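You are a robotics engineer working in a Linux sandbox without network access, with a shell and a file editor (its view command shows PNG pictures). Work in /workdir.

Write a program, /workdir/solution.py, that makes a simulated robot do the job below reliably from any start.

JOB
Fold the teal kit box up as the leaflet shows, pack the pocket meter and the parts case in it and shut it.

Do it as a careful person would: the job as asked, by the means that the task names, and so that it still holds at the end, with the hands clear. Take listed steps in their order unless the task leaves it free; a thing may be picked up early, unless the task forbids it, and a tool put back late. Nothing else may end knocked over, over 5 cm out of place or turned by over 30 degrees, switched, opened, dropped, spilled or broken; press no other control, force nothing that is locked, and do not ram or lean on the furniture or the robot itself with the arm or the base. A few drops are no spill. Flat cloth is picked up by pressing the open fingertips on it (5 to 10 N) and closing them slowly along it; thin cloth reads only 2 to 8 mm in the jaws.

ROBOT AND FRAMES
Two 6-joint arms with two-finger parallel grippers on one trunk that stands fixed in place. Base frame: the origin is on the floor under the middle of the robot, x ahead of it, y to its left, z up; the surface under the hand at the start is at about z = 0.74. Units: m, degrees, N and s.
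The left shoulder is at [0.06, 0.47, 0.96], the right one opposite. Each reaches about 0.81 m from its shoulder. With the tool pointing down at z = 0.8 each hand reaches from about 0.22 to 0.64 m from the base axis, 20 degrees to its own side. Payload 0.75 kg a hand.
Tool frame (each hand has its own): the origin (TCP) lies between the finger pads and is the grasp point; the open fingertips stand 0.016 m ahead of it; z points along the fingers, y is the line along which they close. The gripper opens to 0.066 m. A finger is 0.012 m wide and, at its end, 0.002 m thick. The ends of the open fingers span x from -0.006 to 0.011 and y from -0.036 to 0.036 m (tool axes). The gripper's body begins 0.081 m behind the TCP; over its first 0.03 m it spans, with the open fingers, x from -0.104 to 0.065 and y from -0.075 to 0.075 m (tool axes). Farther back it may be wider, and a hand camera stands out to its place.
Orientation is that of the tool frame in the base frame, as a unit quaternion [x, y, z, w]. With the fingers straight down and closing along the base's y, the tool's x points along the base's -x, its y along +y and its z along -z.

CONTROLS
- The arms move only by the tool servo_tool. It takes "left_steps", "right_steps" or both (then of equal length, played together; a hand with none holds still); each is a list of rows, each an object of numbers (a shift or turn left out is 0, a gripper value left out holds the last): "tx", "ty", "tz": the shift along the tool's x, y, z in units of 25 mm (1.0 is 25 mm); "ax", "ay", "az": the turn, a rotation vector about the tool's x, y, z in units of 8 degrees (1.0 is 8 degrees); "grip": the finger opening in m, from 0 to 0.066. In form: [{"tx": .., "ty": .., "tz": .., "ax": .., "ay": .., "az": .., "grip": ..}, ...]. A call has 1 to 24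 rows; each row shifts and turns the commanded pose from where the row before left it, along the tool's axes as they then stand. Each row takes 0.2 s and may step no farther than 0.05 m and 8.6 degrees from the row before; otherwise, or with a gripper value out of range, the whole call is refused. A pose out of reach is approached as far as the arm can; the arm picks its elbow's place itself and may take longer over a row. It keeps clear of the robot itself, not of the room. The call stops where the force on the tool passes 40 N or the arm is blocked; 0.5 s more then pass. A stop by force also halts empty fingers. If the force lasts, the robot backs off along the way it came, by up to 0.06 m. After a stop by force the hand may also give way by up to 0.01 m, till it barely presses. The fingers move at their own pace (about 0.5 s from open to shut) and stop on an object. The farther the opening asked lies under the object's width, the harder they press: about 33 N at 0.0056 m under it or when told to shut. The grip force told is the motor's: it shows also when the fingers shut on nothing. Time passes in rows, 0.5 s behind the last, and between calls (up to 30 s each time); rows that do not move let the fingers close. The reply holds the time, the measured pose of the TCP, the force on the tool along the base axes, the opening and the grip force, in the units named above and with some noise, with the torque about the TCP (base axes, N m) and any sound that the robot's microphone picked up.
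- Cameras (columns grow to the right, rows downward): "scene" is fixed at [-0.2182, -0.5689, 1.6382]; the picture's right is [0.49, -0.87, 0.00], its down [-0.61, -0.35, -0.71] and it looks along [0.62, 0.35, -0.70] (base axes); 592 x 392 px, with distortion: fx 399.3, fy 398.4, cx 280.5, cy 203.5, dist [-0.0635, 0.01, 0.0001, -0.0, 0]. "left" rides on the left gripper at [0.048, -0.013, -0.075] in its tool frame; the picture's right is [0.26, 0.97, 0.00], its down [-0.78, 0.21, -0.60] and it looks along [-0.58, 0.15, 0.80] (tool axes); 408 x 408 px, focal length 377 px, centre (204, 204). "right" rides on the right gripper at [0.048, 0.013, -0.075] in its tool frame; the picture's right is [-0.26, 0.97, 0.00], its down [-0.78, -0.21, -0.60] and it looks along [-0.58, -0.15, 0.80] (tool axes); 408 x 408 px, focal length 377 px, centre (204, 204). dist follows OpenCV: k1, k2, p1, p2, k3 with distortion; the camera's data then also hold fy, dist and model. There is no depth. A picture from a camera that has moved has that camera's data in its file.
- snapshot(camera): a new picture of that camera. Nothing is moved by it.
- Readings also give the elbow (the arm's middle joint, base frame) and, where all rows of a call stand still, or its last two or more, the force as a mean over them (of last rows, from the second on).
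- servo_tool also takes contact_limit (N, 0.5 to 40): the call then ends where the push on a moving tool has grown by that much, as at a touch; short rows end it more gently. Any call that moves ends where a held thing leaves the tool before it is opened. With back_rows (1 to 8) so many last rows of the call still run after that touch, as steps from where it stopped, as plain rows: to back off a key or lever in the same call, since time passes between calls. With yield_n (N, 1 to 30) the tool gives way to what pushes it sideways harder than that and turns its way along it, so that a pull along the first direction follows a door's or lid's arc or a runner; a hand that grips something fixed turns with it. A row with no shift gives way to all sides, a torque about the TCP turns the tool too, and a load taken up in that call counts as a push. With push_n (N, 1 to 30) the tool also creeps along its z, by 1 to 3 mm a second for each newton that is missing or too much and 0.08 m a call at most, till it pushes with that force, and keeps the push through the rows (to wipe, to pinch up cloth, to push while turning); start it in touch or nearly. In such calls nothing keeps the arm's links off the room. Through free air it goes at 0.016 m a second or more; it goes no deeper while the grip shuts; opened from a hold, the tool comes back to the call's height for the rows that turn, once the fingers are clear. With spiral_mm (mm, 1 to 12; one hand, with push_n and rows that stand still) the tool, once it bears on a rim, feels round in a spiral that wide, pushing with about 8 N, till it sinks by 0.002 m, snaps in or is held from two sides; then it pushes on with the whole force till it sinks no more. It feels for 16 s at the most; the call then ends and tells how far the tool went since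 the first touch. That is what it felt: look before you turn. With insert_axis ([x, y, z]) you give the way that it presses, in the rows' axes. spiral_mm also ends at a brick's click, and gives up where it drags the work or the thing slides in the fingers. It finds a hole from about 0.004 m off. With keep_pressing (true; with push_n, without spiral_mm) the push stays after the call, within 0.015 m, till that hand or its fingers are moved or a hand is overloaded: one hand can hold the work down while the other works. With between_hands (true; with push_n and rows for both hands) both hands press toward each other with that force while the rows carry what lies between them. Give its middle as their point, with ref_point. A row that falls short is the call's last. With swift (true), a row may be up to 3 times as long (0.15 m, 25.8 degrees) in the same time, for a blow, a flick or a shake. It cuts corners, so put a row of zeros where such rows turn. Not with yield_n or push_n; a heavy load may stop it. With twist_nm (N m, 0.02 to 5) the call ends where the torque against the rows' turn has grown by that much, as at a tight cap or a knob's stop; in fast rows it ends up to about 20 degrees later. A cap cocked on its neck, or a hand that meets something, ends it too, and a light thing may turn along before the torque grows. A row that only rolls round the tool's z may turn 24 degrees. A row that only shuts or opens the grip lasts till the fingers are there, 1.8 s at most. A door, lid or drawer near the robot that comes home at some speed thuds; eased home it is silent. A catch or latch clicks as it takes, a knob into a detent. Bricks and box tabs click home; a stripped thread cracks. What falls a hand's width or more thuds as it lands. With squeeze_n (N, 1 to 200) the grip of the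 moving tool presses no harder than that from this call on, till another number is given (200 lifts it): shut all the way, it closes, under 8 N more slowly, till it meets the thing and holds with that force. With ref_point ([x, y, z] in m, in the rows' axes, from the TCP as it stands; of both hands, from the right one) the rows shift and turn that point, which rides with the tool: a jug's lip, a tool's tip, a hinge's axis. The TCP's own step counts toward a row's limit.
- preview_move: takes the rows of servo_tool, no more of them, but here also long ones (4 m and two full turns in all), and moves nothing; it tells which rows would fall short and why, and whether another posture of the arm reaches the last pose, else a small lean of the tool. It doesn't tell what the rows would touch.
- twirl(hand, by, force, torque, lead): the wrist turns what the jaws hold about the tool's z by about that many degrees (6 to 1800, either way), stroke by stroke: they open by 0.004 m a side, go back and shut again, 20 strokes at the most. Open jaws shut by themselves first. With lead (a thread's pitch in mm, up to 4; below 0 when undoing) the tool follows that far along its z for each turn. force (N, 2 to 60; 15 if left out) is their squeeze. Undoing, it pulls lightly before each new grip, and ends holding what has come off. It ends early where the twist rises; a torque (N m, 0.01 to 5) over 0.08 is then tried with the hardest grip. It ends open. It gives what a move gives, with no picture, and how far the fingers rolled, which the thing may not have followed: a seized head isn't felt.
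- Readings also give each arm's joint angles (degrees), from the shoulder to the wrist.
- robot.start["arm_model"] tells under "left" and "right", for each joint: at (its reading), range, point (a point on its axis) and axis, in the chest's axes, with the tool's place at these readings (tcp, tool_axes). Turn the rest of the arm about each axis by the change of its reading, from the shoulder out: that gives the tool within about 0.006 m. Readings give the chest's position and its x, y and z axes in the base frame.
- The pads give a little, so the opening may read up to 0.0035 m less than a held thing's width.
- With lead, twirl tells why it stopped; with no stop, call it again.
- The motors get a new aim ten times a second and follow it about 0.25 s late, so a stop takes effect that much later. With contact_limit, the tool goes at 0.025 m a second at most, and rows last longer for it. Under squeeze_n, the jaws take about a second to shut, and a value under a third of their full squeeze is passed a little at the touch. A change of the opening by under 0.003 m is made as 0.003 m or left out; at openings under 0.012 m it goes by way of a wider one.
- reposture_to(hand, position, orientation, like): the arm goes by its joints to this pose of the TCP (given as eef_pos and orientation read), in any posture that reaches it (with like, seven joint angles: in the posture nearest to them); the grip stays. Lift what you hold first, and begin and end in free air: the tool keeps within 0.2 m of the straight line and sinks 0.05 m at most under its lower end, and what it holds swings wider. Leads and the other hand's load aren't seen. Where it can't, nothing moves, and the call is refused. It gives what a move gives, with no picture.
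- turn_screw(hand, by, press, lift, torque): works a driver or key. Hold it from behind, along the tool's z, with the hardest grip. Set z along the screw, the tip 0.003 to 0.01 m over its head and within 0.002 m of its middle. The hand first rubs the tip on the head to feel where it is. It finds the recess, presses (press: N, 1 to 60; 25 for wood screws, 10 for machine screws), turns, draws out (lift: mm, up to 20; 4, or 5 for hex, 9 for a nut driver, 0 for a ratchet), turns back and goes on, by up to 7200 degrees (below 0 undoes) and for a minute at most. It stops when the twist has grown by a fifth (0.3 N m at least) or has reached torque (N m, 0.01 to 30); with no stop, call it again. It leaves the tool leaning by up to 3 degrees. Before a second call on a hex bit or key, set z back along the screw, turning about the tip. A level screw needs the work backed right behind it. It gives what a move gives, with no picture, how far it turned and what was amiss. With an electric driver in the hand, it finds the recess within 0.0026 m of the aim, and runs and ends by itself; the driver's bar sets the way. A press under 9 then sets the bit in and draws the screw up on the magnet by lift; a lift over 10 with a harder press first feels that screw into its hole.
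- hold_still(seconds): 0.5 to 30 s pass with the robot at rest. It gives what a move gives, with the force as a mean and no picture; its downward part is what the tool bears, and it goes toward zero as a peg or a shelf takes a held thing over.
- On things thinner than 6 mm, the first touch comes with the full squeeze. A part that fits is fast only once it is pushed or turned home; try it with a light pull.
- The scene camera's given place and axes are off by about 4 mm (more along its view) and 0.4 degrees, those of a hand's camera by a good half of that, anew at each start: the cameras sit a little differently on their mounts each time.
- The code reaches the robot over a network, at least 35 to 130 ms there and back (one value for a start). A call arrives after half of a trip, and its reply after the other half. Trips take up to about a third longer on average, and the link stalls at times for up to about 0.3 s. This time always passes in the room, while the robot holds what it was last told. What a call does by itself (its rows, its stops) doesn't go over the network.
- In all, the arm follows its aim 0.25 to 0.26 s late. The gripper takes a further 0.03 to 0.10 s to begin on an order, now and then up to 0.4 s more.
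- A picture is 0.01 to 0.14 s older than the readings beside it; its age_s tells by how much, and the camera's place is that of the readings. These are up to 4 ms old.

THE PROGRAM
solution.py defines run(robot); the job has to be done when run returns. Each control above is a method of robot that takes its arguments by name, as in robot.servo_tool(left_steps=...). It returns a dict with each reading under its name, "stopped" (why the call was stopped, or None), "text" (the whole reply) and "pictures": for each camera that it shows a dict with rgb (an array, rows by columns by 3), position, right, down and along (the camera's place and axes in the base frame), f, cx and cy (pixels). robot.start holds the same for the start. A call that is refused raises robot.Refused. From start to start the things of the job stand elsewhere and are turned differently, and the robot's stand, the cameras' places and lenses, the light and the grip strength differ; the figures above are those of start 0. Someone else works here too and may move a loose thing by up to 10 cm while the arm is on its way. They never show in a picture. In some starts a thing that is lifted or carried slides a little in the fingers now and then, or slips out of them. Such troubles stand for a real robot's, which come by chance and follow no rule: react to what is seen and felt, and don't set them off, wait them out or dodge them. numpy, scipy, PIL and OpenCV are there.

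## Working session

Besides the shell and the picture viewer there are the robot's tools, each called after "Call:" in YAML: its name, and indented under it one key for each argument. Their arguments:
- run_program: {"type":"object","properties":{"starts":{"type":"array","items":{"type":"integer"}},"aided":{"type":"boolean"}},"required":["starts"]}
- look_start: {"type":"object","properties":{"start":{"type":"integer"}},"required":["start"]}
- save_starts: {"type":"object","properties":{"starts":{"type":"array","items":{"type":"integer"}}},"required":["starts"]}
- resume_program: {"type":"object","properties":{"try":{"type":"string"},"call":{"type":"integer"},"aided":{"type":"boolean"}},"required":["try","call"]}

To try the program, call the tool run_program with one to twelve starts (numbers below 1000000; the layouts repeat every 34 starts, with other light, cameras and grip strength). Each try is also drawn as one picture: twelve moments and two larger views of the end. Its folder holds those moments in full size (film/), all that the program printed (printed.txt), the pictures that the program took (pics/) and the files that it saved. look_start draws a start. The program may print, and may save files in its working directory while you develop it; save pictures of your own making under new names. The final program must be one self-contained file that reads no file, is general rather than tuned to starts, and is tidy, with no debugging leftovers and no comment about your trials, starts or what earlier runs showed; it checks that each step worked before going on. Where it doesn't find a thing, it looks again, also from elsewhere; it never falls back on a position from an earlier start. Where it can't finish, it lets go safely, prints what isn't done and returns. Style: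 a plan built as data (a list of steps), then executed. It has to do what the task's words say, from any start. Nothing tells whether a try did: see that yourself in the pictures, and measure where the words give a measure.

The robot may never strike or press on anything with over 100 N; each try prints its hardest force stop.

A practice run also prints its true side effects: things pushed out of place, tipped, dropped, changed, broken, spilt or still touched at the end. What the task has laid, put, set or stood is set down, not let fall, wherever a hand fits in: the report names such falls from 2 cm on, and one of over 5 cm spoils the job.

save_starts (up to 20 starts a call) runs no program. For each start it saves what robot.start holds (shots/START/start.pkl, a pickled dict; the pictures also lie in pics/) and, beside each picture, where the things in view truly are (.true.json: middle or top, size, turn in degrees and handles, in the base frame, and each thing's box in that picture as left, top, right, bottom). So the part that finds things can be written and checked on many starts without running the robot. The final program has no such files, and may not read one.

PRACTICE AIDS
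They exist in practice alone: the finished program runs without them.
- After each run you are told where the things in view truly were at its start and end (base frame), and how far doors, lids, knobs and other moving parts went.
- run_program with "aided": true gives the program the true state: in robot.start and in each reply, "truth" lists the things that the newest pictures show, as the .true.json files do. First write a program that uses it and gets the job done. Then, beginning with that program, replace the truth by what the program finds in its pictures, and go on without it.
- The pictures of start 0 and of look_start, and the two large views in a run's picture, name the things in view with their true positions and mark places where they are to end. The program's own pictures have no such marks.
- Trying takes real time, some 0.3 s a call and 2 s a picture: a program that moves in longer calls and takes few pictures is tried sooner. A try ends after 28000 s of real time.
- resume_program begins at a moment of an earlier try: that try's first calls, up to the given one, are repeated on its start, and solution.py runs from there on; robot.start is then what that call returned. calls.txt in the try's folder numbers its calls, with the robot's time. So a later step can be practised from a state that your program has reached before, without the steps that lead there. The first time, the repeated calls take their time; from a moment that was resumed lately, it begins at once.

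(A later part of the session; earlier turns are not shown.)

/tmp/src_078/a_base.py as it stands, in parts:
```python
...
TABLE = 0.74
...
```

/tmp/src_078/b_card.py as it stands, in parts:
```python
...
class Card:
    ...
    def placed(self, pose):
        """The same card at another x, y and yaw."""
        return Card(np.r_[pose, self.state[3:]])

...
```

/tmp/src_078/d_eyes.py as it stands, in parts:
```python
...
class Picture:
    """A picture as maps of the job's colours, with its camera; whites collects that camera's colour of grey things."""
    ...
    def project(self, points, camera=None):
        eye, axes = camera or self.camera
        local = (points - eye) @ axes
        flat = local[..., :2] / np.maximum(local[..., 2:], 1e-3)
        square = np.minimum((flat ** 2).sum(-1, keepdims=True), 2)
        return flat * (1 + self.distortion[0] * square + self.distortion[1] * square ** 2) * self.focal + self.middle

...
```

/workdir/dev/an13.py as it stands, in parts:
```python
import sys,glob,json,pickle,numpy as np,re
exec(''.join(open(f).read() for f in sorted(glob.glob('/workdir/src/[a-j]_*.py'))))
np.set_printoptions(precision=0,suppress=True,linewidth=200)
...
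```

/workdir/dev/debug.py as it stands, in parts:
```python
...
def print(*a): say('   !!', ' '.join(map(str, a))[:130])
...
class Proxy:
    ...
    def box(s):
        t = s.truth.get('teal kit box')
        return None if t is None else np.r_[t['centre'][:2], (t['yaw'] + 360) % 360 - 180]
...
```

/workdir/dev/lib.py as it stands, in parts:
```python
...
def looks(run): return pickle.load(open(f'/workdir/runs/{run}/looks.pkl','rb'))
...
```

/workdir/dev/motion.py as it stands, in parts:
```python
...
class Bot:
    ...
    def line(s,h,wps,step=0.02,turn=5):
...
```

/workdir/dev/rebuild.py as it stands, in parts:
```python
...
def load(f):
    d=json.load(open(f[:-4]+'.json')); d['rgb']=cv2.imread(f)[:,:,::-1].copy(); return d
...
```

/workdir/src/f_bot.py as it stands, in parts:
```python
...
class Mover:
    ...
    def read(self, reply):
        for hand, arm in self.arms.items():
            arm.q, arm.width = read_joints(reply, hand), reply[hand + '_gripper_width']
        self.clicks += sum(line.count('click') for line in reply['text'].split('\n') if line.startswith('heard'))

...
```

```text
truly, at the end (base frame, m): teal kit box middle [0.37, 0.021, 0.741], turned -180.0 degrees; pocket meter middle [0.371, 0.05, 0.751], turned -89.0 degrees; teal kit box inside top [0.37, 0.019, 0.743], turned -180.0 degrees; parts case middle [0.372, -0.018, 0.751], turned -90.0 degrees; teal kit box wall top middle [0.37, 0.104, 0.791], turned to 88.4 degrees (shut 90.0, open 0.0); teal kit box front wall middle [0.37, 0.107, 0.766], turned to 89.4 degrees (shut 90.0, open 0.0); teal kit box lid flap middle [0.37, 0.096, 0.774], turned to 87.9 degrees (shut 90.0, open 0.0); orange pulley middle [0.401, 0.575, 0.762], turned 180.0 degrees; teal kit box back wall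 middle [0.371, -0.067, 0.766], turned to 87.3 degrees (shut 90.0, open 0.0); teal kit box right back ear middle [0.312, -0.063, 0.766], turned to 89.4 degrees (shut 90.0, open 0.0); teal kit box left back ear middle [0.43, -0.063, 0.766], turned to 89.4 degrees (shut 90.0, open 0.0); teal kit box lid middle [0.37, 0.013, 0.792], turned to 91.5 degrees (shut 90.0, open 0.0); teal kit box right lid wing middle [0.288, 0.016, 0.773], turned to 88.5 degrees (shut 90.0, open 0.0); teal kit box right side middle [0.284, 0.02, 0.766], turned to 89.5 degrees (shut 90.0, open 0.0); teal kit box left lid wing middle [0.453, 0.017, 0.773], turned to 87.9 degrees (shut 90.0, open 0.0); teal kit box left side middle [0.457, 0.021, 0.766], turned to 89.5 degrees (shut 90.0, open 0.0)
truly, parts that move: teal kit box right back ear turns from 90 (shut) to 0 (open) degrees: 0 at the start, -33.4 to 152.2 on the way, 89.4 at the end; teal kit box right lid wing turns from 90 (shut) to 0 (open) degrees: 0 at the start, 0 to 148.7 on the way, 88.5 at the end; teal kit box right front ear turns from 90 (shut) to 0 (open) degrees: -0 at the start, -33.5 to 151.5 on the way, 89.6 at the end; teal kit box back wall turns from 90 (shut) to 0 (open) degrees: -0 at the start, -1.7 to 90.5 on the way, 87.3 at the end; teal kit box lid turns from 90 (shut) to 0 (open) degrees: 0 at the start, -6.2 to 92.1 on the way, 91.5 at the end; teal kit box right side turns from 90 (shut) to 0 (open) degrees: 0 at the start, 0 to 147.9 on the way, 89.5 at the end; teal kit box front wall turns from 90 (shut) to 0 (open) degrees: -0 at the start, -0.6 to 90.5 on the way, 89.4 at the end; teal kit box wall top turns from 90 (shut) to 0 (open) degrees: -0 at the start, -0.2 to 98.1 on the way, 88.4 at the end

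start 1038: the program ran to its end; ended at 1307 s after 477 calls; force stops 5, the hardest at 40 N; side effects: none; picture: runs/083_start1038/film.png
truly, at the start (base frame, m): teal kit box middle [0.413, 0.149, 0.741], turned 156.0 degrees; pocket meter middle [0.513, 0.402, 0.748], turned 39.0 degrees; teal kit box inside top [0.412, 0.147, 0.743], turned 156.0 degrees; parts case middle [0.524, -0.239, 0.748], turned -85.0 degrees; teal kit box inner wall middle [0.481, 0.301, 0.741], turned to -0.0 degrees (shut 90.0, open 0.0); teal kit box wall top middle [0.47, 0.276, 0.741], turned to -0.0 degrees (shut 90.0, open 0.0); teal kit box right front ear middle [0.358, 0.297, 0.741], turned to -0.0 degrees (shut 90.0, open 0.0); orange pulley middle [0.401, 0.575, 0.762], turned 180.0 degrees; teal kit box front wall middle [0.459, 0.25, 0.741], turned to -0.0 degrees (shut 90.0, open 0.0); pulley rest middle [0.4, 0.575, 0.745], turned -90.0 degrees; teal kit box lid middle [0.324, -0.05, 0.741], turned to 0.0 degrees (shut 90.0, open 0.0); teal kit box right lid wing middle [0.23, -0.011, 0.741], turned to 0.0 degrees (shut 90.0, open 0.0); teal kit box lid flap middle [0.282, -0.142, 0.741], turned to 0.0 degrees (shut 90.0, open 0.0); teal kit box back wall middle [0.367, 0.047, 0.741], turned to -0.0 degrees (shut 90.0, open 0.0); teal kit box left lid wing middle [0.415, -0.094, 0.741], turned to 0.0 degrees (shut 90.0, open 0.0); teal kit box right back ear middle [0.266, 0.093, 0.741], turned to 0.0 degrees (shut 90.0, open 0.0)
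truly, at the end (base frame, m): teal kit box middle [0.372, 0.015, 0.741], turned -178.0 degrees; pocket meter middle [0.372, 0.045, 0.751], turned 92.0 degrees; teal kit box inside top [0.372, 0.014, 0.743], turned -178.0 degrees; parts case middle [0.373, -0.025, 0.751], turned 92.0 degrees; teal kit box lid flap middle [0.382, -0.278, 0.803], turned to 81.4 degrees (shut 90.0, open 0.0); teal kit box right lid wing middle [0.297, -0.202, 0.786], turned to 88.2 degrees (shut 90.0, open 0.0); teal kit box lid middle [0.379, -0.199, 0.767], turned to 0.7 degrees (shut 90.0, open 0.0); teal kit box left lid wing middle [0.462, -0.196, 0.786], turned to 88.5 degrees (shut 90.0, open 0.0); teal kit box wall top middle [0.369, 0.099, 0.791], turned to 88.1 degrees (shut 90.0, open 0.0); teal kit box front wall middle [0.369, 0.102, 0.766], turned to 89.4 degrees (shut 90.0, open 0.0); teal kit box inner wall middle [0.369, 0.095, 0.767], turned to 91.1 degrees (shut 90.0, open 0.0); teal kit box back wall middle [0.376, -0.096, 0.746], turned to 10.6 degrees (shut 90.0, open 0.0); orange pulley middle [0.401, 0.575, 0.762], turned 180.0 degrees; teal kit box right back ear middle [0.315, -0.069, 0.766], turned to 91.0 degrees (shut 90.0, open 0.0); pulley rest middle [0.4, 0.575, 0.745], turned -90.0 degrees; teal kit box left back ear middle [0.434, -0.067, 0.766], turned to 88.5 degrees (shut 90.0, open 0.0)
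truly, parts that move: teal kit box inner wall turns from 90 (shut) to 0 (open) degrees: -0 at the start, -0 to 109.9 on the way, 91.1 at the end; teal kit box wall top turns from 90 (shut) to 0 (open) degrees: -0 at the start, -0.1 to 97.7 on the way, 88.1 at the end; teal kit box right front ear turns from 90 (shut) to 0 (open) degrees: -0 at the start, -24 to 151 on the way, 89.6 at the end; teal kit box front wall turns from 90 (shut) to 0 (open) degrees: -0 at the start, -1.5 to 90.5 on the way, 89.4 at the end; teal kit box lid turns from 90 (shut) to 0 (open) degrees: 0 at the start, -6.2 to 27.9 on the way, 0.7 at the end; teal kit box right lid wing turns from 90 (shut) to 0 (open) degrees: 0 at the start, 0 to 147.8 on the way, 88.2 at the end; teal kit box lid flap turns from 90 (shut) to 0 (open) degrees: 0 at the start, -16.2 to 137.3 on the way, 81.4 at the end; teal kit box back wall turns from 90 (shut) to 0 (open) degrees: -0 at the start, -1.1 to 69.1 on the way, 10.6 at the end

start 1039: the program ran to its end; ended at 1160 s after 422 calls; force stops 0; side effects: none; picture: runs/083_start1039/film.png
truly, at the start (base frame, m): teal kit box middle [0.424, 0.063, 0.741], turned -161.0 degrees; pocket meter middle [0.434, 0.439, 0.748], turned 137.0 degrees; teal kit box inside top [0.425, 0.062, 0.743], turned -161.0 degrees; parts case middle [0.476, -0.319, 0.748], turned -73.0 degrees; teal kit box right back ear middle [0.355, -0.077, 0.741], turned to 0.0 degrees (shut 90.0, open 0.0); teal kit box right lid wing middle [0.399, -0.178, 0.741], turned to 0.0 degrees (shut 90.0, open 0.0); teal kit box back wall middle [0.46, -0.042, 0.741], turned to -0.0 degrees (shut 90.0, open 0.0); teal kit box right side middle [0.319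, 0.028, 0.741], turned to 0.0 degrees (shut 90.0, open 0.0); teal kit box lid middle [0.494, -0.142, 0.741], turned to 0.0 degrees (shut 90.0, open 0.0); teal kit box inner wall middle [0.371, 0.221, 0.741], turned to 0.0 degrees (shut 90.0, open 0.0); teal kit box wall top middle [0.379, 0.195, 0.741], turned to -0.0 degrees (shut 90.0, open 0.0); teal kit box lid flap middle [0.526, -0.238, 0.741], turned to 0.0 degrees (shut 90.0, open 0.0); teal kit box front wall middle [0.388, 0.169, 0.741], turned to -0.0 degrees (shut 90.0, open 0.0); teal kit box left front ear middle [0.493, 0.206, 0.741], turned to -0.0 degrees (shut 90.0, open 0.0); teal kit box left lid wing middle [0.591, -0.113, 0.741], turned to 0.0 degrees (shut 90.0, open 0.0); teal kit box left back ear middle [0.565, -0.006, 0.741], turned to 0.0 degrees (shut 90.0, open 0.0)
truly, at the end (base frame, m): teal kit box middle [0.377, 0.022, 0.741], turned 179.0 degrees; pocket meter middle [0.377, 0.052, 0.751], turned -90.0 degrees; teal kit box inside top [0.377, 0.02, 0.743], turned 179.0 degrees; parts case middle [0.379, -0.018, 0.751], turned -91.0 degrees; teal kit box wall top middle [0.378, 0.105, 0.791], turned to 88.9 degrees (shut 90.0, open 0.0); teal kit box front wall middle [0.378, 0.109, 0.766], turned to 89.4 degrees (shut 90.0, open 0.0); teal kit box lid flap middle [0.378, 0.097, 0.774], turned to 88.0 degrees (shut 90.0, open 0.0); teal kit box back wall middle [0.376, -0.066, 0.766], turned to 87.3 degrees (shut 90.0, open 0.0); teal kit box right back ear middle [0.317, -0.061, 0.766], turned to 89.4 degrees (shut 90.0, open 0.0); orange pulley middle [0.451, 0.575, 0.762], turned 180.0 degrees; teal kit box left back ear middle [0.435, -0.062, 0.766], turned to 89.4 degrees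 (shut 90.0, open 0.0); pulley rest middle [0.45, 0.575, 0.745], turned -90.0 degrees; teal kit box lid middle [0.377, 0.015, 0.792], turned to 91.4 degrees (shut 90.0, open 0.0); teal kit box right lid wing middle [0.294, 0.019, 0.773], turned to 88.3 degrees (shut 90.0, open 0.0); teal kit box right side middle [0.29, 0.023, 0.766], turned to 89.5 degrees (shut 90.0, open 0.0); teal kit box left side middle [0.463, 0.021, 0.766], turned to 89.5 degrees (shut 90.0, open 0.0)
truly, parts that move: teal kit box right back ear turns from 90 (shut) to 0 (open) degrees: 0 at the start, -31.7 to 152.2 on the way, 89.4 at the end; teal kit box right lid wing turns from 90 (shut) to 0 (open) degrees: 0 at the start, 0 to 147.9 on the way, 88.3 at the end; teal kit box back wall turns from 90 (shut) to 0 (open) degrees: -0 at the start, -0.7 to 90.5 on the way, 87.3 at the end; teal kit box right side turns from 90 (shut) to 0 (open) degrees: 0 at the start, -0.1 to 147.6 on the way, 89.5 at the end; teal kit box lid turns from 90 (shut) to 0 (open) degrees: 0 at the start, -10.1 to 92 on the way, 91.4 at the end; teal kit box inner wall turns from 90 (shut) to 0 (open) degrees: 0 at the start, -1.6 to 105.2 on the way, 90.3 at the end; teal kit box wall top turns from 90 (shut) to 0 (open) degrees: -0 at the start, -0.2 to 98 on the way, 88.9 at the end; teal kit box lid flap turns from 90 (shut) to 0 (open) degrees: 0 at the start, -16.5 to 138.1 on the way, 88 at the end

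start 1040: the program ran to its end; ended at 1173 s after 427 calls; force stops 0; side effects: none; picture: runs/083_start1040/film.png
truly, at the start (base frame, m): teal kit box middle [0.395, -0.09, 0.741], turned 173.0 degrees; pocket meter middle [0.334, 0.309, 0.748], turned 40.0 degrees; teal kit box inside top [0.395, -0.091, 0.743], turned 173.0 degrees; parts case middle [0.321, -0.454, 0.75], turned -107.0 degrees; teal kit box right front ear middle [0.3, 0.036, 0.742], turned to 0.0 degrees (shut 90.0, open 0.0); teal kit box lid middle [0.368, -0.305, 0.742], turned to 0.0 degrees (shut 90.0, open 0.0); teal kit box left lid wing middle [0.468, -0.321, 0.742], turned to -0.0 degrees (shut 90.0, open 0.0); teal kit box lid flap middle [0.355, -0.406, 0.741], turned to -0.0 degrees (shut 90.0, open 0.0); teal kit box wall top middle [0.413, 0.048, 0.741], turned to 0.0 degrees (shut 90.0, open 0.0); teal kit box inner wall middle [0.417, 0.076, 0.741], turned to 0.0 degrees (shut 90.0, open 0.0); teal kit box front wall middle [0.41, 0.021, 0.741], turned to 0.0 degrees (shut 90.0, open 0.0); teal kit box back wall middle [0.381, -0.2, 0.741], turned to -0.0 degrees (shut 90.0, open 0.0); teal kit box right side middle [0.285, -0.076, 0.741], turned to 0.0 degrees (shut 90.0, open 0.0); teal kit box left back ear middle [0.492, -0.213, 0.741], turned to 0.0 degrees (shut 90.0, open 0.0); teal kit box right back ear middle [0.271, -0.185, 0.741], turned to 0.0 degrees (shut 90.0, open 0.0); teal kit box left front ear middle [0.52, 0.008, 0.741], turned to -0.0 degrees (shut 90.0, open 0.0)
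truly, at the end (base frame, m): teal kit box middle [0.374, 0.018, 0.741], turned 180.0 degrees; pocket meter middle [0.374, 0.05, 0.751], turned 90.0 degrees; teal kit box inside top [0.374, 0.016, 0.743], turned 180.0 degrees; parts case middle [0.375, -0.021, 0.751], turned -90.0 degrees; orange pulley middle [0.351, 0.475, 0.762], turned 180.0 degrees; pulley rest middle [0.35, 0.475, 0.745], turned -90.0 degrees; teal kit box wall top middle [0.374, 0.101, 0.791], turned to 89.2 degrees (shut 90.0, open 0.0); teal kit box front wall middle [0.374, 0.104, 0.766], turned to 89.4 degrees (shut 90.0, open 0.0); teal kit box inner wall middle [0.374, 0.097, 0.766], turned to 89.9 degrees (shut 90.0, open 0.0); white bearing cap middle [0.389, 0.567, 0.762], turned -90.0 degrees; blue thumb nut middle [0.3, 0.56, 0.747], turned -90.0 degrees; teal kit box back wall middle [0.373, -0.07, 0.766], turned to 87.3 degrees (shut 90.0, open 0.0); teal kit box right back ear middle [0.314, -0.066, 0.766], turned to 89.4 degrees (shut 90.0, open 0.0); teal kit box left back ear middle [0.432, -0.066, 0.766], turned to 89.4 degrees (shut 90.0, open 0.0); green brush holder middle [0.384, 0.623, 0.777], turned -90.0 degrees; motor parts holder middle [0.425, 0.595, 0.75], turned -90.0 degrees
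truly, parts that move: teal kit box right front ear turns from 90 (shut) to 0 (open) degrees: 0 at the start, -27.9 to 152.3 on the way, 89.6 at the end; teal kit box lid turns from 90 (shut) to 0 (open) degrees: 0 at the start, -8.1 to 92.2 on the way, 91.6 at the end; teal kit box left lid wing turns from 90 (shut) to 0 (open) degrees: -0 at the start, -0 to 148.1 on the way, 88.2 at the end; teal kit box lid flap turns from 90 (shut) to 0 (open) degrees: -0 at the start, -17.2 to 136.5 on the way, 87.8 at the end; teal kit box wall top turns from 90 (shut) to 0 (open) degrees: 0 at the start, -0.2 to 97.6 on the way, 89.2 at the end; teal kit box inner wall turns from 90 (shut) to 0 (open) degrees: 0 at the start, -0.2 to 109.4 on the way, 89.9 at the end; teal kit box front wall turns from 90 (shut) to 0 (open) degrees: 0 at the start, -2.4 to 90.5 on the way, 89.4 at the end; teal kit box back wall turns from 90 (shut) to 0 (open) degrees: -0 at the start, -3.1 to 90.5 on the way, 87.3 at the end
```

```bash
cd /workdir; ./s 083 | grep -v -E 'heard: click|The box is|left the tool'; python3 dev/an11.py 083 | grep -v sd
```

```text
== 083_start1020
  acts 8:3 11:2
  [28] end #421 1181s real 1556s cpu 94s
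== 083_start1022
  acts 11:2
  [14] poor track #196 0.79
  [14] poor track #197 0.79
  [28] end #421 1190s real 1631s cpu 101s
== 083_start1024
  acts 11:2 18:2 21:2
  [24] >> #331 right hand out of reach, approached as far as the arm can: row 21 (row 21: the arm would meet the robot's body; short by 0.012 
  [28] end #417 1210s real 1626s cpu 96s
== 083_start1026
  acts 8:2 11:2 18:2 21:2
  [28] end #424 1228s real 1602s cpu 98s
== 083_start1028
  acts 7:2 8:2
  [7] !! put the parts case out of the way: the parts case is no longer where it was seen
  [14] poor track #212 0.78
  [14] poor track #213 0.78
  [28] end #440 1238s real 1618s cpu 110s
== 083_start1030
  acts 21:2 22:4
  [22] >> #289 stopped in row 6 (right hand): the force on the tool passed its limit at 54 N (the readings are from after the stop); the comma
  [22] !! raise the lid: the move was stopped: stopped in row 6 (right hand): the force on the tool passed its limit at 54 N (the readings a
  [22] >> #305 stopped in row 6 (right hand): the force on the tool passed its limit at 55 N (the readings are from after the stop); the comma
  [22] !! raise the lid: the move was stopped: stopped in row 6 (right hand): the force on the tool passed its limit at 55 N (the readings a
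  [22] >> #321 stopped in row 6 (right hand): the force on the tool passed its limit at 57 N (the readings are from after the stop); the comma
  [22] !! raise the lid: the move was stopped: stopped in row 6 (right hand): the force on the tool passed its limit at 57 N (the readings a
  [22] >> #337 stopped in row 6 (right hand): the force on the tool passed its limit at 58 N (the readings are from after the stop); the comma
  [22] !! raise the lid: the move was stopped: stopped in row 6 (right hand): the force on the tool passed its limit at 58 N (the readings a
  [22] !! Not done: raise the lid; fold in the far wing; fold in the near wing; fold in the flap; pack the pocket meter; pack the parts case
  [22] end #345 992s real 1332s cpu 88s
== 083_start1032
  acts 
  [28] end #396 1121s real 1507s cpu 85s
== 083_start1034
  acts 11:2
  [28] end #418 1187s real 1607s cpu 88s
== 083_start1036
  acts 9:2 18:2 27:2
  [27] !! pack the parts case: the parts case is not in the fingers
  [28] end #414 1222s real 1595s cpu 89s
== 083_start1038
  acts 5:2 11:3 21:2 28:5
  [28] >> #409 stopped in row 6 (right hand): the force on the tool passed its limit at 40 N (the readings are from after the stop); the comma
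  [28] !! shut the lid: the move was stopped: stopped in row 6 (right hand): the force on the tool passed its limit at 40 N (the readings ar
  [28] >> #424 stopped in row 4 (right hand): the force on the tool passed its limit at 40 N (the readings are from after the stop); the comma
  [28] !! shut the lid: the move was stopped: stopped in row 4 (right hand): the force on the tool passed its limit at 40 N (the readings ar
  [28] >> #439 stopped in row 6 (right hand): the force on the tool passed its limit at 40 N (the readings are from after the stop); the comma
  [28] !! shut the lid: the move was stopped: stopped in row 6 (right hand): the force on the tool passed its limit at 40 N (the readings ar
  [28] >> #454 stopped in row 4 (right hand): the force on the tool passed its limit at 40 N (the readings are from after the stop); the comma
  [28] !! shut the lid: the move was stopped: stopped in row 4 (right hand): the force on the tool passed its limit at 40 N (the readings ar
  [28] >> #469 stopped in row 4 (right hand): the force on the tool passed its limit at 40 N (the readings are from after the stop); the comma
  [28] !! shut the lid: the move was stopped: stopped in row 4 (right hand): the force on the tool passed its limit at 40 N (the readings ar
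  [28] !! Not done: shut the lid
  [28] end #477 1307s real 1721s cpu 98s
== 083_start1039
  acts 8:3 18:2
  [28] end #422 1160s real 1568s cpu 88s
== 083_start1040
  acts 21:2 26:2
  [26] !! pack the pocket meter: the pocket meter is not in the fingers
  [28] end #427 1173s real 1545s cpu 90s
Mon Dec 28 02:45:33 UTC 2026
near 18 from flat 13
              top   rest before  floor   rise   xerr     dw     wb   Fout     Fz    Fz0   xend   zend     wc
slip<2   1   0.00   0.00   0.00   3.20   1.00   0.30   1.70  52.00   6.00   3.00  12.00 -13.90   2.90  49.90
part     1   8.00   8.00   0.00   4.60  -0.10   1.00   1.00  51.40   4.00   1.00  22.00 -14.80   7.90  50.00
good    11  29.73  11.09   0.00   2.82   0.25   0.48   1.39  51.60   8.91   2.00  16.91  -0.43  -0.70  51.67
  from raised 5 good 5
far 19 from flat 14
              top   rest before  floor   rise   xerr     dw     wb   Fout     Fz    Fz0   xend   zend     wc
slip<2   2   0.00   0.00   0.00   3.80   3.05  -5.60   2.00  50.50   9.00  -1.50  13.50 -20.40  -1.05  49.80
part     4   6.75   6.75   0.00   3.40   2.43  -0.25   2.90  51.62  17.25  -2.50  12.50 -20.52  -2.83  49.88
good     8  37.12  16.25   0.00   3.33   2.24  -0.40   2.94  51.68  10.62  -2.62  13.38  -8.80   3.65  51.00
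  from raised 5 good 5
front 16 from flat 16
              top   rest before  floor   rise   xerr     dw     wb   Fout     Fz    Fz0   xend   zend     wc
slip<2   4   0.00   0.00   0.00   3.35   0.30  -0.03   0.95  51.28   8.25   3.25  19.75 -10.70   1.40  49.85
part     8  27.88   7.38   0.00   3.44   0.19  -0.21   1.19  51.67   7.12   3.62  19.12  -6.65   0.36  50.34
good     4  31.25   9.00   0.00   3.45   0.12   0.10   0.95  51.27   5.75   3.75  21.25  -8.10   1.43  50.20
  from raised 0 good 0
```

```bash
cd /workdir; sed -n '/^21 #/,$p' runs/083_start1030/out.txt | cut -c1-190 | head -24; grep -E 'raise_lid' runs/083_start1030/verb.txt | grep ' r tip' | cut -c1-200 | head -5; grep -A3 survey runs/083_start1030/out.txt | cut -c1-200
```

```text
21 #259 771s prise up the lid
   look #262 0.96 pose [366 18] -0.2 err [-2.6 -2.2] -0.2 fw=90 wt=92/88 iw=90 fs=91? ffe=89 fbe=91? ns=90? nfe=91 nbe=92?
   look #268 0.97 pose [366 18] -0.2 err [-2.8 -2.3] -0.2 fw=90 wt=92/88 iw=90 fs=91/90 ffe=89 fbe=90/89 ns=91 nfe=91 nbe=92
   act #268
   look #276 0.98 pose [366 18] -0.2 err [-2.5 -1.9] -0.2 fw=90 wt=92/88 iw=90 fs=92/90 ffe=89 fbe=90 ns=91 nfe=91 nbe=92
   act #276
   look #284 0.96 pose [365 19] -0.1 err [-2.4 -2.3] -0.1 fw=90 wt=92/88 iw=90 lid=3 fs=92/90 ffe=89 fbe=90 ns=91/89 nfe=91 nbe=92
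22 #284 828s raise the lid
   look #286 0.97 pose [365 19] -0.3 err [-2.0 -2.5] -0.3 fw=90 wt=92/88 iw=90 lid=4 fl=-6/1 fs=92/90 ffe=89 fbe=89 ns=91 nfe=91 nbe=92
   act #286
   >> #289 stopped in row 6 (right hand): the force on the tool passed its limit at 54 N (the readings are from after the stop); the commanded pose is now the me
   !! raise the lid: the move was stopped: stopped in row 6 (right hand): the force on the tool passed its limit at 54 N (the readings a
   look #296 0.94 pose [365 20] -0.1 err [-2.5 -2.3] -0.1 fw=90 wt=92/88 iw=90 lid=4 fl=-5/1 fs=92? ffe=89 fbe=89 ns=91? nfe=91 nbe=91
   look #302 0.97 pose [365 20] 0.0 err [-2.4 -1.9] 0.0 fw=90 wt=92/88 iw=90 lid=4 fl=-11/1 fs=91/90 ffe=89 fbe=89 ns=91/89 nfe=91 nbe=91
   act #302
   >> #305 stopped in row 6 (right hand): the force on the tool passed its limit at 55 N (the readings are from after the stop); the commanded pose is now the me
   !! raise the lid: the move was stopped: stopped in row 6 (right hand): the force on the tool passed its limit at 55 N (the readings a
   look #312 0.95 pose [364 21] -0.0 err [-1.9 -2.5] -0.0 fw=90 wt=92/88 iw=90 lid=4 fl=-7/1 fs=91? ffe=89 fbe=89 ns=91? nfe=91 nbe=91
   look #318 0.97 pose [364 20] 0.1 err [-2.2 -2.6] 0.1 fw=90 wt=92/88 iw=90 lid=4 fl=-12/1 fs=91/90 ffe=89 fbe=89 ns=91/89 nfe=91 nbe=91
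   act #318
   >> #321 stopped in row 6 (right hand): the force on the tool passed its limit at 57 N (the readings are from after the stop); the commanded pose is now the me
   !! raise the lid: the move was stopped: stopped in row 6 (right hand): the force on the tool passed its limit at 57 N (the readings a
   look #328 0.94 pose [364 21] 0.0 err [-2.5 -2.0] 0.0 fw=90 wt=92/88 iw=90 lid=4 fl=-4/1 fs=91? ffe=89 fbe=89 ns=91? nfe=91 nbe=91
   look #334 0.97 pose [364 21] 0.2 err [-2.4 -2.7] 0.2 fw=90 wt=92/88 iw=90 lid=4 fl=-11/1 fs=91/90 ffe=89 fbe=89 ns=91 nfe=91 nbe=91
#289 842s raise_lid/bend r tip [1.5 -335.9 14.9] err [1.5 -47.4 -90.3] F [-2 -3 3] w40.3 q [2 30 130 68 46 -59] | [0.367 0.022 0.   ] fw=89 wt=88 iw=92 lid=3 fs=90 ffe=90 fbe=89 ns=89 nfe=90 nbe=91
#305 885s raise_lid/bend r tip [1.6 -335.5 16.0] err [1.6 -47.0 -89.1] F [-3 0 3] w39.9 q [2 30 129 68 46 -58] | [0.367 0.023 0.   ] fw=89 wt=88 iw=92 lid=3 fs=90 ffe=90 fbe=89 ns=89 nfe=90 nbe=91
#321 928s raise_lid/bend r tip [1.6 -336.0 15.6] err [1.6 -47.4 -89.6] F [-2 -3 4] w40.3 q [2 30 129 68 46 -58] | [0.366 0.023 0.   ] fw=89 wt=88 iw=92 lid=3 fs=90 ffe=90 fbe=89 ns=89 nfe=90 nbe=91
#337 971s raise_lid/bend r tip [0.5 -336.7 15.5] err [0.5 -48.2 -89.7] F [-1 -2 2] w40.3 q [3 30 129 67 46 -58] | [0.366 0.024 0.   ] fw=89 wt=88 iw=92 lid=3 fs=90 ffe=90 fbe=89 ns=89 nfe=90 nbe=91
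   survey pose [382 91] -29.7 err [-2.6 -1.6] -0.7 
      left [0.8 -0.3 0.1 -3.5 0.3 0.5] [-0.2 1.2 -0.8 -0.1 -0.9 1.2] [-0.1 -0.2 0.0]
      right [-1.5 -0.2 0.2 3.5 1.3 -2.4] [0.3 -1.1 0.8 0.1 -1.2 1.2] [0.2 0.4 -0.0]
1 #37 117s find the parts case
```

```bash
cd /workdir; sed -n '/^28 #/,$p' runs/083_start1038/out.txt | cut -c1-210 | head -14; grep -E 'tuck_lid' runs/083_start1038/verb.txt | cut -c1-230 | head -6; grep -A3 survey runs/083_start1038/out.txt | cut -c1-200
```

```text
28 #399 1102s shut the lid
   look #401 0.89 pose [373 24] 0.3 err [1.2 -0.1] -0.7 fw=88 wt=92/88 iw=90 bw=10? lid=3/1 fl=79/82 fs=91? fwg=91? ffe=90 fbe=88? ns=88/89 nwg=87 nfe=90 nbe=91
   act #401
   look #404 0.98 pose [373 21] 0.4 err [1.1 -3.0] -0.6 fw=89 wt=92/88 iw=90 bw=10? lid=3/1 fl=79/82 fs=90 fwg=91/88 ffe=90 fbe=88? ns=90 nwg=87 nfe=90 nbe=92
   >> #409 stopped in row 6 (right hand): the force on the tool passed its limit at 40 N (the readings are from after the stop); the commanded pose is now the me
   !! shut the lid: the move was stopped: stopped in row 6 (right hand): the force on the tool passed its limit at 40 N (the readings ar
   look #416 0.87 pose [373 23] 0.5 err [1.2 0.0] -0.5 fw=89 wt=92/88 iw=90 bw=10? lid=3/1 fl=79/82 fs=92? fwg=90? ffe=90 fbe=89? ns=88 nwg=87/88 nfe=90 nbe=91
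   act #416
   look #419 0.97 pose [373 20] 0.5 err [1.0 -2.9] -0.5 fw=89 wt=92/88 iw=90 bw=10? lid=3/1 fl=79/82 fs=90 fwg=90/88 ffe=90 fbe=89? ns=90 nwg=87/88 nfe=90 nbe=92
   >> #424 stopped in row 4 (right hand): the force on the tool passed its limit at 40 N (the readings are from after the stop); the commanded pose is now the me
   !! shut the lid: the move was stopped: stopped in row 4 (right hand): the force on the tool passed its limit at 40 N (the readings ar
   look #431 0.87 pose [373 22] 0.8 err [1.2 0.6] -0.2 fw=89 wt=92/88 iw=90 bw=10? lid=3/1 fl=79/81 fs=92? fwg=90? ffe=90 fbe=88? ns=88/89 nwg=87/88 nfe=90 nbe=91
   act #431
   look #434 0.98 pose [373 18] 0.8 err [1.1 -2.9] -0.2 fw=89 wt=92/88 iw=90 bw=10? lid=3/1 fl=79/81 fs=90 fwg=90/88 ffe=90 fbe=88? ns=90 nwg=87/88 nfe=90 nbe=92
#409 1127s shut_lid/tuck_lid r tip [3.8 -311.3 6.0] err [3.8 -319.0 -88.9] F [6 1 -1] w0.0 q [5 32 130 82 44 26] | [0.372 0.023 1.   ] fw=89 wt=88 iw=91 fl=82 fs=89 fwg=88 ffe=90 ns=89 nwg=88 nfe=90 nbe=91
#409 1127s shut_lid/tuck_lid l tip [-0.0 94.6 37.2] err [-0.0 1.6 -0.8] F [-1 0 1] w66.0 q [-32 32 116 -87 37 -50] | [0.372 0.023 1.   ] fw=89 wt=88 iw=91 fl=82 fs=89 fwg=88 ffe=90 ns=89 nwg=88 nfe=90 nbe=91
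#424 1166s shut_lid/tuck_lid r tip [2.1 -327.9 6.1] err [2.1 -335.6 -88.8] F [5 1 -2] w0.0 q [2 32 130 78 45 26] | [0.372 0.021 1.   ] fw=89 wt=88 iw=91 fl=81 fs=89 fwg=88 ffe=90 ns=89 nwg=88 nfe=90 nbe=91
#424 1166s shut_lid/tuck_lid l tip [1.5 93.2 38.7] err [1.5 0.2 0.7] F [-1 -1 -1] w66.0 q [-32 32 116 -88 37 -50] | [0.372 0.021 1.   ] fw=89 wt=88 iw=91 fl=81 fs=89 fwg=88 ffe=90 ns=89 nwg=88 nfe=90 nbe=91
#439 1206s shut_lid/tuck_lid r tip [1.4 -309.8 5.9] err [1.4 -317.5 -89.0] F [-1 1 1] w0.0 q [4 33 130 80 45 27] | [0.372 0.019 1.   ] fw=89 wt=88 iw=91 fl=81 fs=89 fwg=88 ffe=90 ns=89 nwg=88 nfe=90 nbe=91
#439 1206s shut_lid/tuck_lid l tip [0.5 92.8 39.1] err [0.5 -0.2 1.1] F [0 -0 -1] w66.0 q [-32 32 116 -88 37 -50] | [0.372 0.019 1.   ] fw=89 wt=88 iw=91 fl=81 fs=89 fwg=88 ffe=90 ns=89 nwg=88 nfe=90 nbe=91
   survey pose [415 148] -24.6 err [2.1 -0.9] -0.6 
      left [-1.0 0.1 -0.2 2.1 -0.9 1.3] [-0.4 -0.6 -0.8 -0.3 -2.0 -1.1] [-0.0 -0.0 0.0]
      right [-0.2 -0.3 -0.5 0.9 0.5 -1.4] [0.5 0.6 -1.1 -0.7 1.2 -2.9] [0.0 -0.0 -0.0]
1 #38 119s find the parts case
```

```bash
cd /workdir; ls runs/083_start1030/film runs/083_start1030/pics | head -30; sed -n '286,292p' runs/083_start1030/calls.txt | cut -c1-300; cat mont; grep -n -B3 -A1 '^#289 ' runs/083_start1030/verb.txt | cut -c1-200
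```

```text
runs/083_start1030/film:
00_0s.png
01_37s.png
02_66s.png
03_117s.png
04_160s.png
05_201s.png
06_299s.png
07_378s.png
08_546s.png
09_771s.png
10_863s.png
11_992s.png

runs/083_start1030/pics:
000_left.json
000_left.png
000_right.json
000_right.png
000_scene.json
000_scene.png
006_scene.json
006_scene.png
009_left.json
009_left.png
013_left.json
013_left.png
018_left.json
018_left.png
021_left.json
286 831.3 s snapshot
287 838.4 s servo_tool
288 840.0 s servo_tool
289 841.8 s servo_tool
290 845.5 s servo_tool
291 849.2 s servo_tool
292 850.1 s reposture_to
#!/usr/bin/env python3
# mont [run] pattern... : tile pictures of a run into view/a.png
import sys,glob,os,cv2,numpy as np
args=sys.argv[1:]; scale=1.0; cols=3
while args and args[0].startswith('-'):
    if args[0]=='-s': scale=float(args[1])
    if args[0]=='-c': cols=int(args[1])
    args=args[2:]
d=sorted(glob.glob('/workdir/runs/*_start*'))[-1]
if args and '_start' in args[0]: d='/workdir/runs/'+args[0]; args=args[1:]
fs=[f for a in (args or ['pics/*.png']) for f in sorted(glob.glob(d+'/'+a))]
ims=[]
for f in fs:
    im=cv2.resize(cv2.imread(f),None,fx=scale,fy=scale,interpolation=cv2.INTER_CUBIC if scale>1 else cv2.INTER_AREA); cv2.putText(im,os.path.basename(f)[:-4],(4,14),0,0.45,(0,255,255),1); ims.append(im)
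H=max(i.shape[0] for i in ims); W=max(i.shape[1] for i in ims); cols=min(cols,len(ims)); rows=-(-len(ims)//cols)
o=np.zeros((H*rows,W*cols,3),np.uint8)
for k,i in enumerate(ims): o[k//cols*H:k//cols*H+i.shape[0],k%cols*W:k%cols*W+i.shape[1]]=i
cv2.imwrite('/workdir/view/a.png',o); print(len(ims),o.shape)
321-#287 838s approach/fly r tip [2.1 -338.1 56.1] err [2.1 0.3 -0.0] F [-6 -0 7] w39.9 q [1 22 130 63 49 -52] | [0.367 0.022 0.   ] fw=89 wt=88 iw=91 lid=3 fs=90 ffe=90 fbe=89 ns=89 nfe=90 nbe=91
322-#288 840s approach/move r tip [-0.9 -338.2 14.7] err [-0.9 0.2 -1.4] F [-9 1 8] w39.9 q [1 30 130 68 47 -60] | [0.367 0.022 0.   ] fw=89 wt=88 iw=92 lid=3 fs=90 ffe=90 fbe=89 ns=89 nfe=90 nbe=91
323-   >> #289 stopped in row 6 (right hand): the force on the tool passed its limit at 54 N (the readings are from after the stop); the commanded pose is now the me
324:#289 842s raise_lid/bend r tip [1.5 -335.9 14.9] err [1.5 -47.4 -90.3] F [-2 -3 3] w40.3 q [2 30 130 68 46 -59] | [0.367 0.022 0.   ] fw=89 wt=88 iw=92 lid=3 fs=90 ffe=90 fbe=89 ns=89 nfe=90 nbe=9
325-   !! raise the lid: the move was stopped: stopped in row 6 (right hand): the force on the tool passed its limit at 54 N (the readings a
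```

View /workdir/runs/083_start1030/film.png

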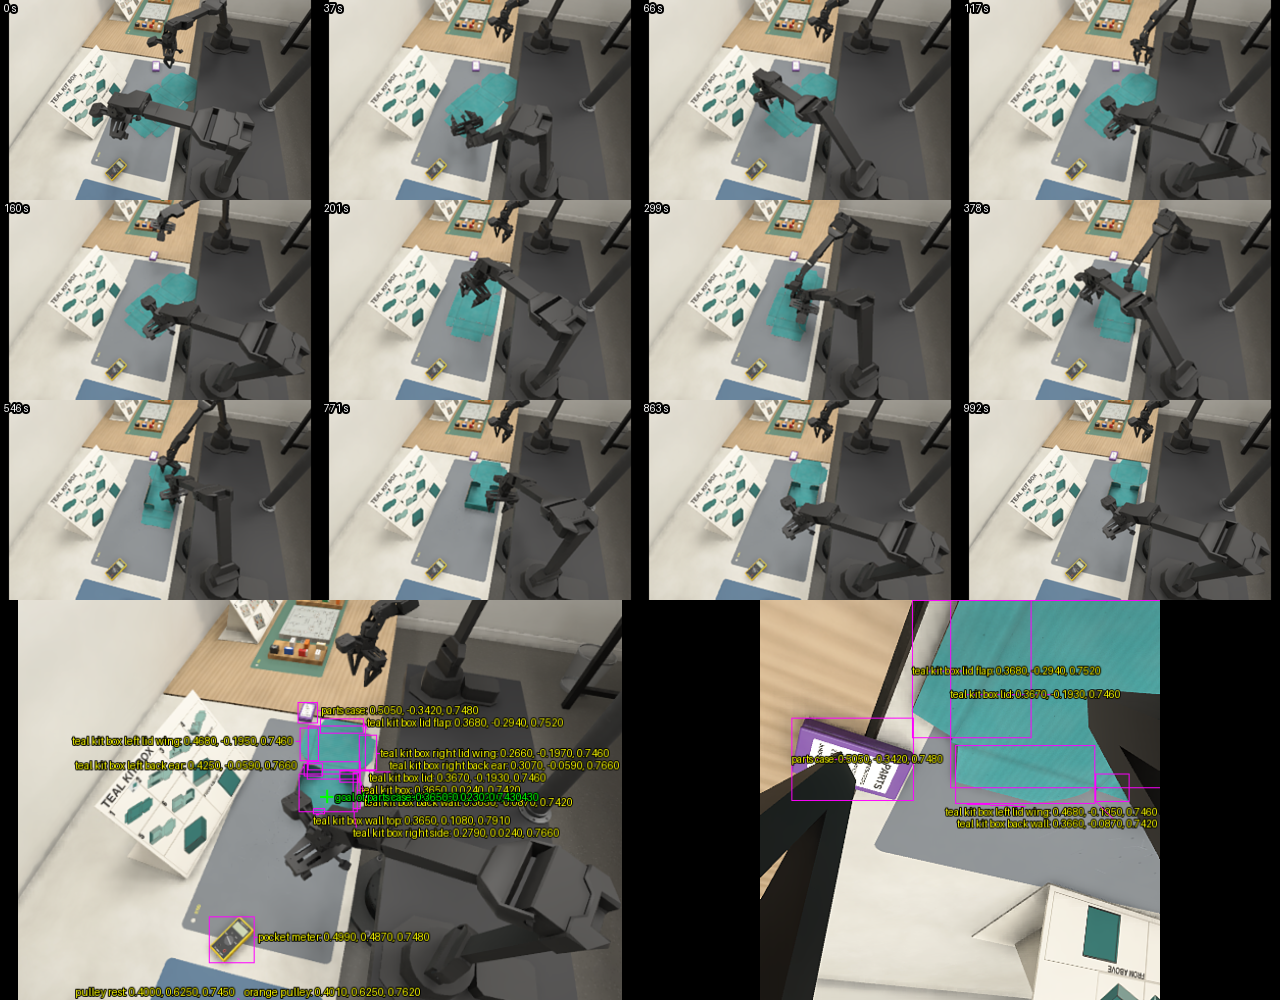

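```bash
cd /workdir; cat > dev/top.py <<'E'
# top.py RUN_startK... : top views of the bench from the saved pictures
import sys,glob,pickle,numpy as np,cv2
exec(''.join(open(f).read() for f in sorted(glob.glob('/workdir/src/[a-j]_*.py'))))
def top(l,box=(0.2,0.66,-0.56,-0.1),res=0.001):
    pic=Picture(l['data'],[],l['hand'],l['q']); pic.camera=pic.placed(l['error'])
    X,Y=np.meshgrid(np.arange(box[1],box[0],-res),np.arange(box[3],box[2],-res),indexing='ij')
    uv=pic.project(np.c_[X.ravel(),Y.ravel(),np.full(X.size,TABLE)]).reshape(*X.shape,2).astype(np.float32)
    im=cv2.remap(np.ascontiguousarray(l['data']['rgb'][:,:,::-1]),uv[...,0],uv[...,1],cv2.INTER_LINEAR)
    for y in np.arange(-0.55,-0.1,0.05): c=int((box[3]-y)/res); cv2.line(im,(c,0),(c,12),(0,255,255)); cv2.putText(im,'%.2f'%y,(c-20,26),0,0.35,(0,255,255))
    for x in np.arange(0.25,0.66,0.05): r=int((box[1]-x)/res); cv2.line(im,(0,r),(12,r),(0,255,255)); cv2.putText(im,'%.2f'%x,(14,r+4),0,0.35,(0,255,255))
    return im
ims=[]
for a in sys.argv[1:]:
    d,n=a.split(':'); L=pickle.load(open(f'/workdir/runs/{d}/looks.pkl','rb'))
    ims.append(top([l for l in L if l['kind']=='snap' and l['n']==int(n)][0]))
cv2.imwrite('/workdir/view/a.png',np.hstack(ims))
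E
grep 'look #' runs/083_start1038/out.txt | sed -n '28,36p' | cut -c1-40; python3 - <<'E'
import pickle
for d in ('083_start1030','083_start1038'):
    L=pickle.load(open(f'/workdir/runs/{d}/looks.pkl','rb')); print([(l['n'],l['step'][:14]) for l in L if l['kind']=='snap' and l['hand']=='right'][:30])
E
```

```text
   look #266 0.93 pose [374 21] -0.4 err
   look #282 0.98 pose [376 19] -0.0 err
   look #292 0.97 pose [374 18] 0.0 err 
   look #295 0.94 pose [376 20] 0.1 err 
   look #301 0.95 pose [377 20] 0.1 err 
   look #309 0.97 pose [376 21] 0.2 err 
   look #317 0.92 pose [376 21] 0.1 err 
   look #319 0.96 pose [375 22] 0.1 err 
   look #328 0.84 pose [374 22] 0.4 err 
[(24, 'find the blank'), (27, 'find the blank'), (29, 'find the blank'), (32, 'find the blank'), (35, 'find the blank'), (37, 'find the blank'), (40, 'find the parts'), (47, 'put the parts '), (49, 'put the parts '), (51, 'put the parts '), (56, 'put the parts '), (62, 'put the parts '), (82, 'put the parts '), (192, 'fold in the fa'), (198, 'fold in the fa'), (207, 'fold in the fa'), (215, 'fold in the ne'), (262, 'prise up the l'), (268, 'prise up the l'), (276, 'prise up the l'), (284, 'prise up the l'), (286, 'raise the lid'), (296, 'raise the lid'), (302, 'raise the lid'), (312, 'raise the lid'), (318, 'raise the lid'), (328, 'raise the lid'), (334, 'raise the lid'), (344, 'raise the lid')]
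[(23, 'find the blank'), (26, 'find the blank'), (28, 'find the blank'), (33, 'find the blank'), (35, 'find the blank'), (38, 'find the blank'), (41, 'find the parts'), (48, 'put the parts '), (51, 'put the parts '), (53, 'put the parts '), (59, 'put the parts '), (65, 'put the parts '), (98, 'put the parts '), (224, 'fold in the fa'), (230, 'fold in the fa'), (239, 'fold in the fa'), (247, 'fold in the ne'), (295, 'prise up the l'), (301, 'prise up the l'), (309, 'prise up the l'), (317, 'prise up the l'), (319, 'raise the lid'), (328, 'raise the lid'), (336, 'fold in the fa'), (344, 'fold in the ne'), (352, 'fold in the fl'), (380, 'pack the parts'), (382, 'pack the parts'), (384, 'pack the parts'), (389, 'pack the parts')]
```

```bash
cd /workdir; python3 dev/top.py 083_start1030:284 083_start1030:47 083_start1038:317
```

```text
(no output)
```

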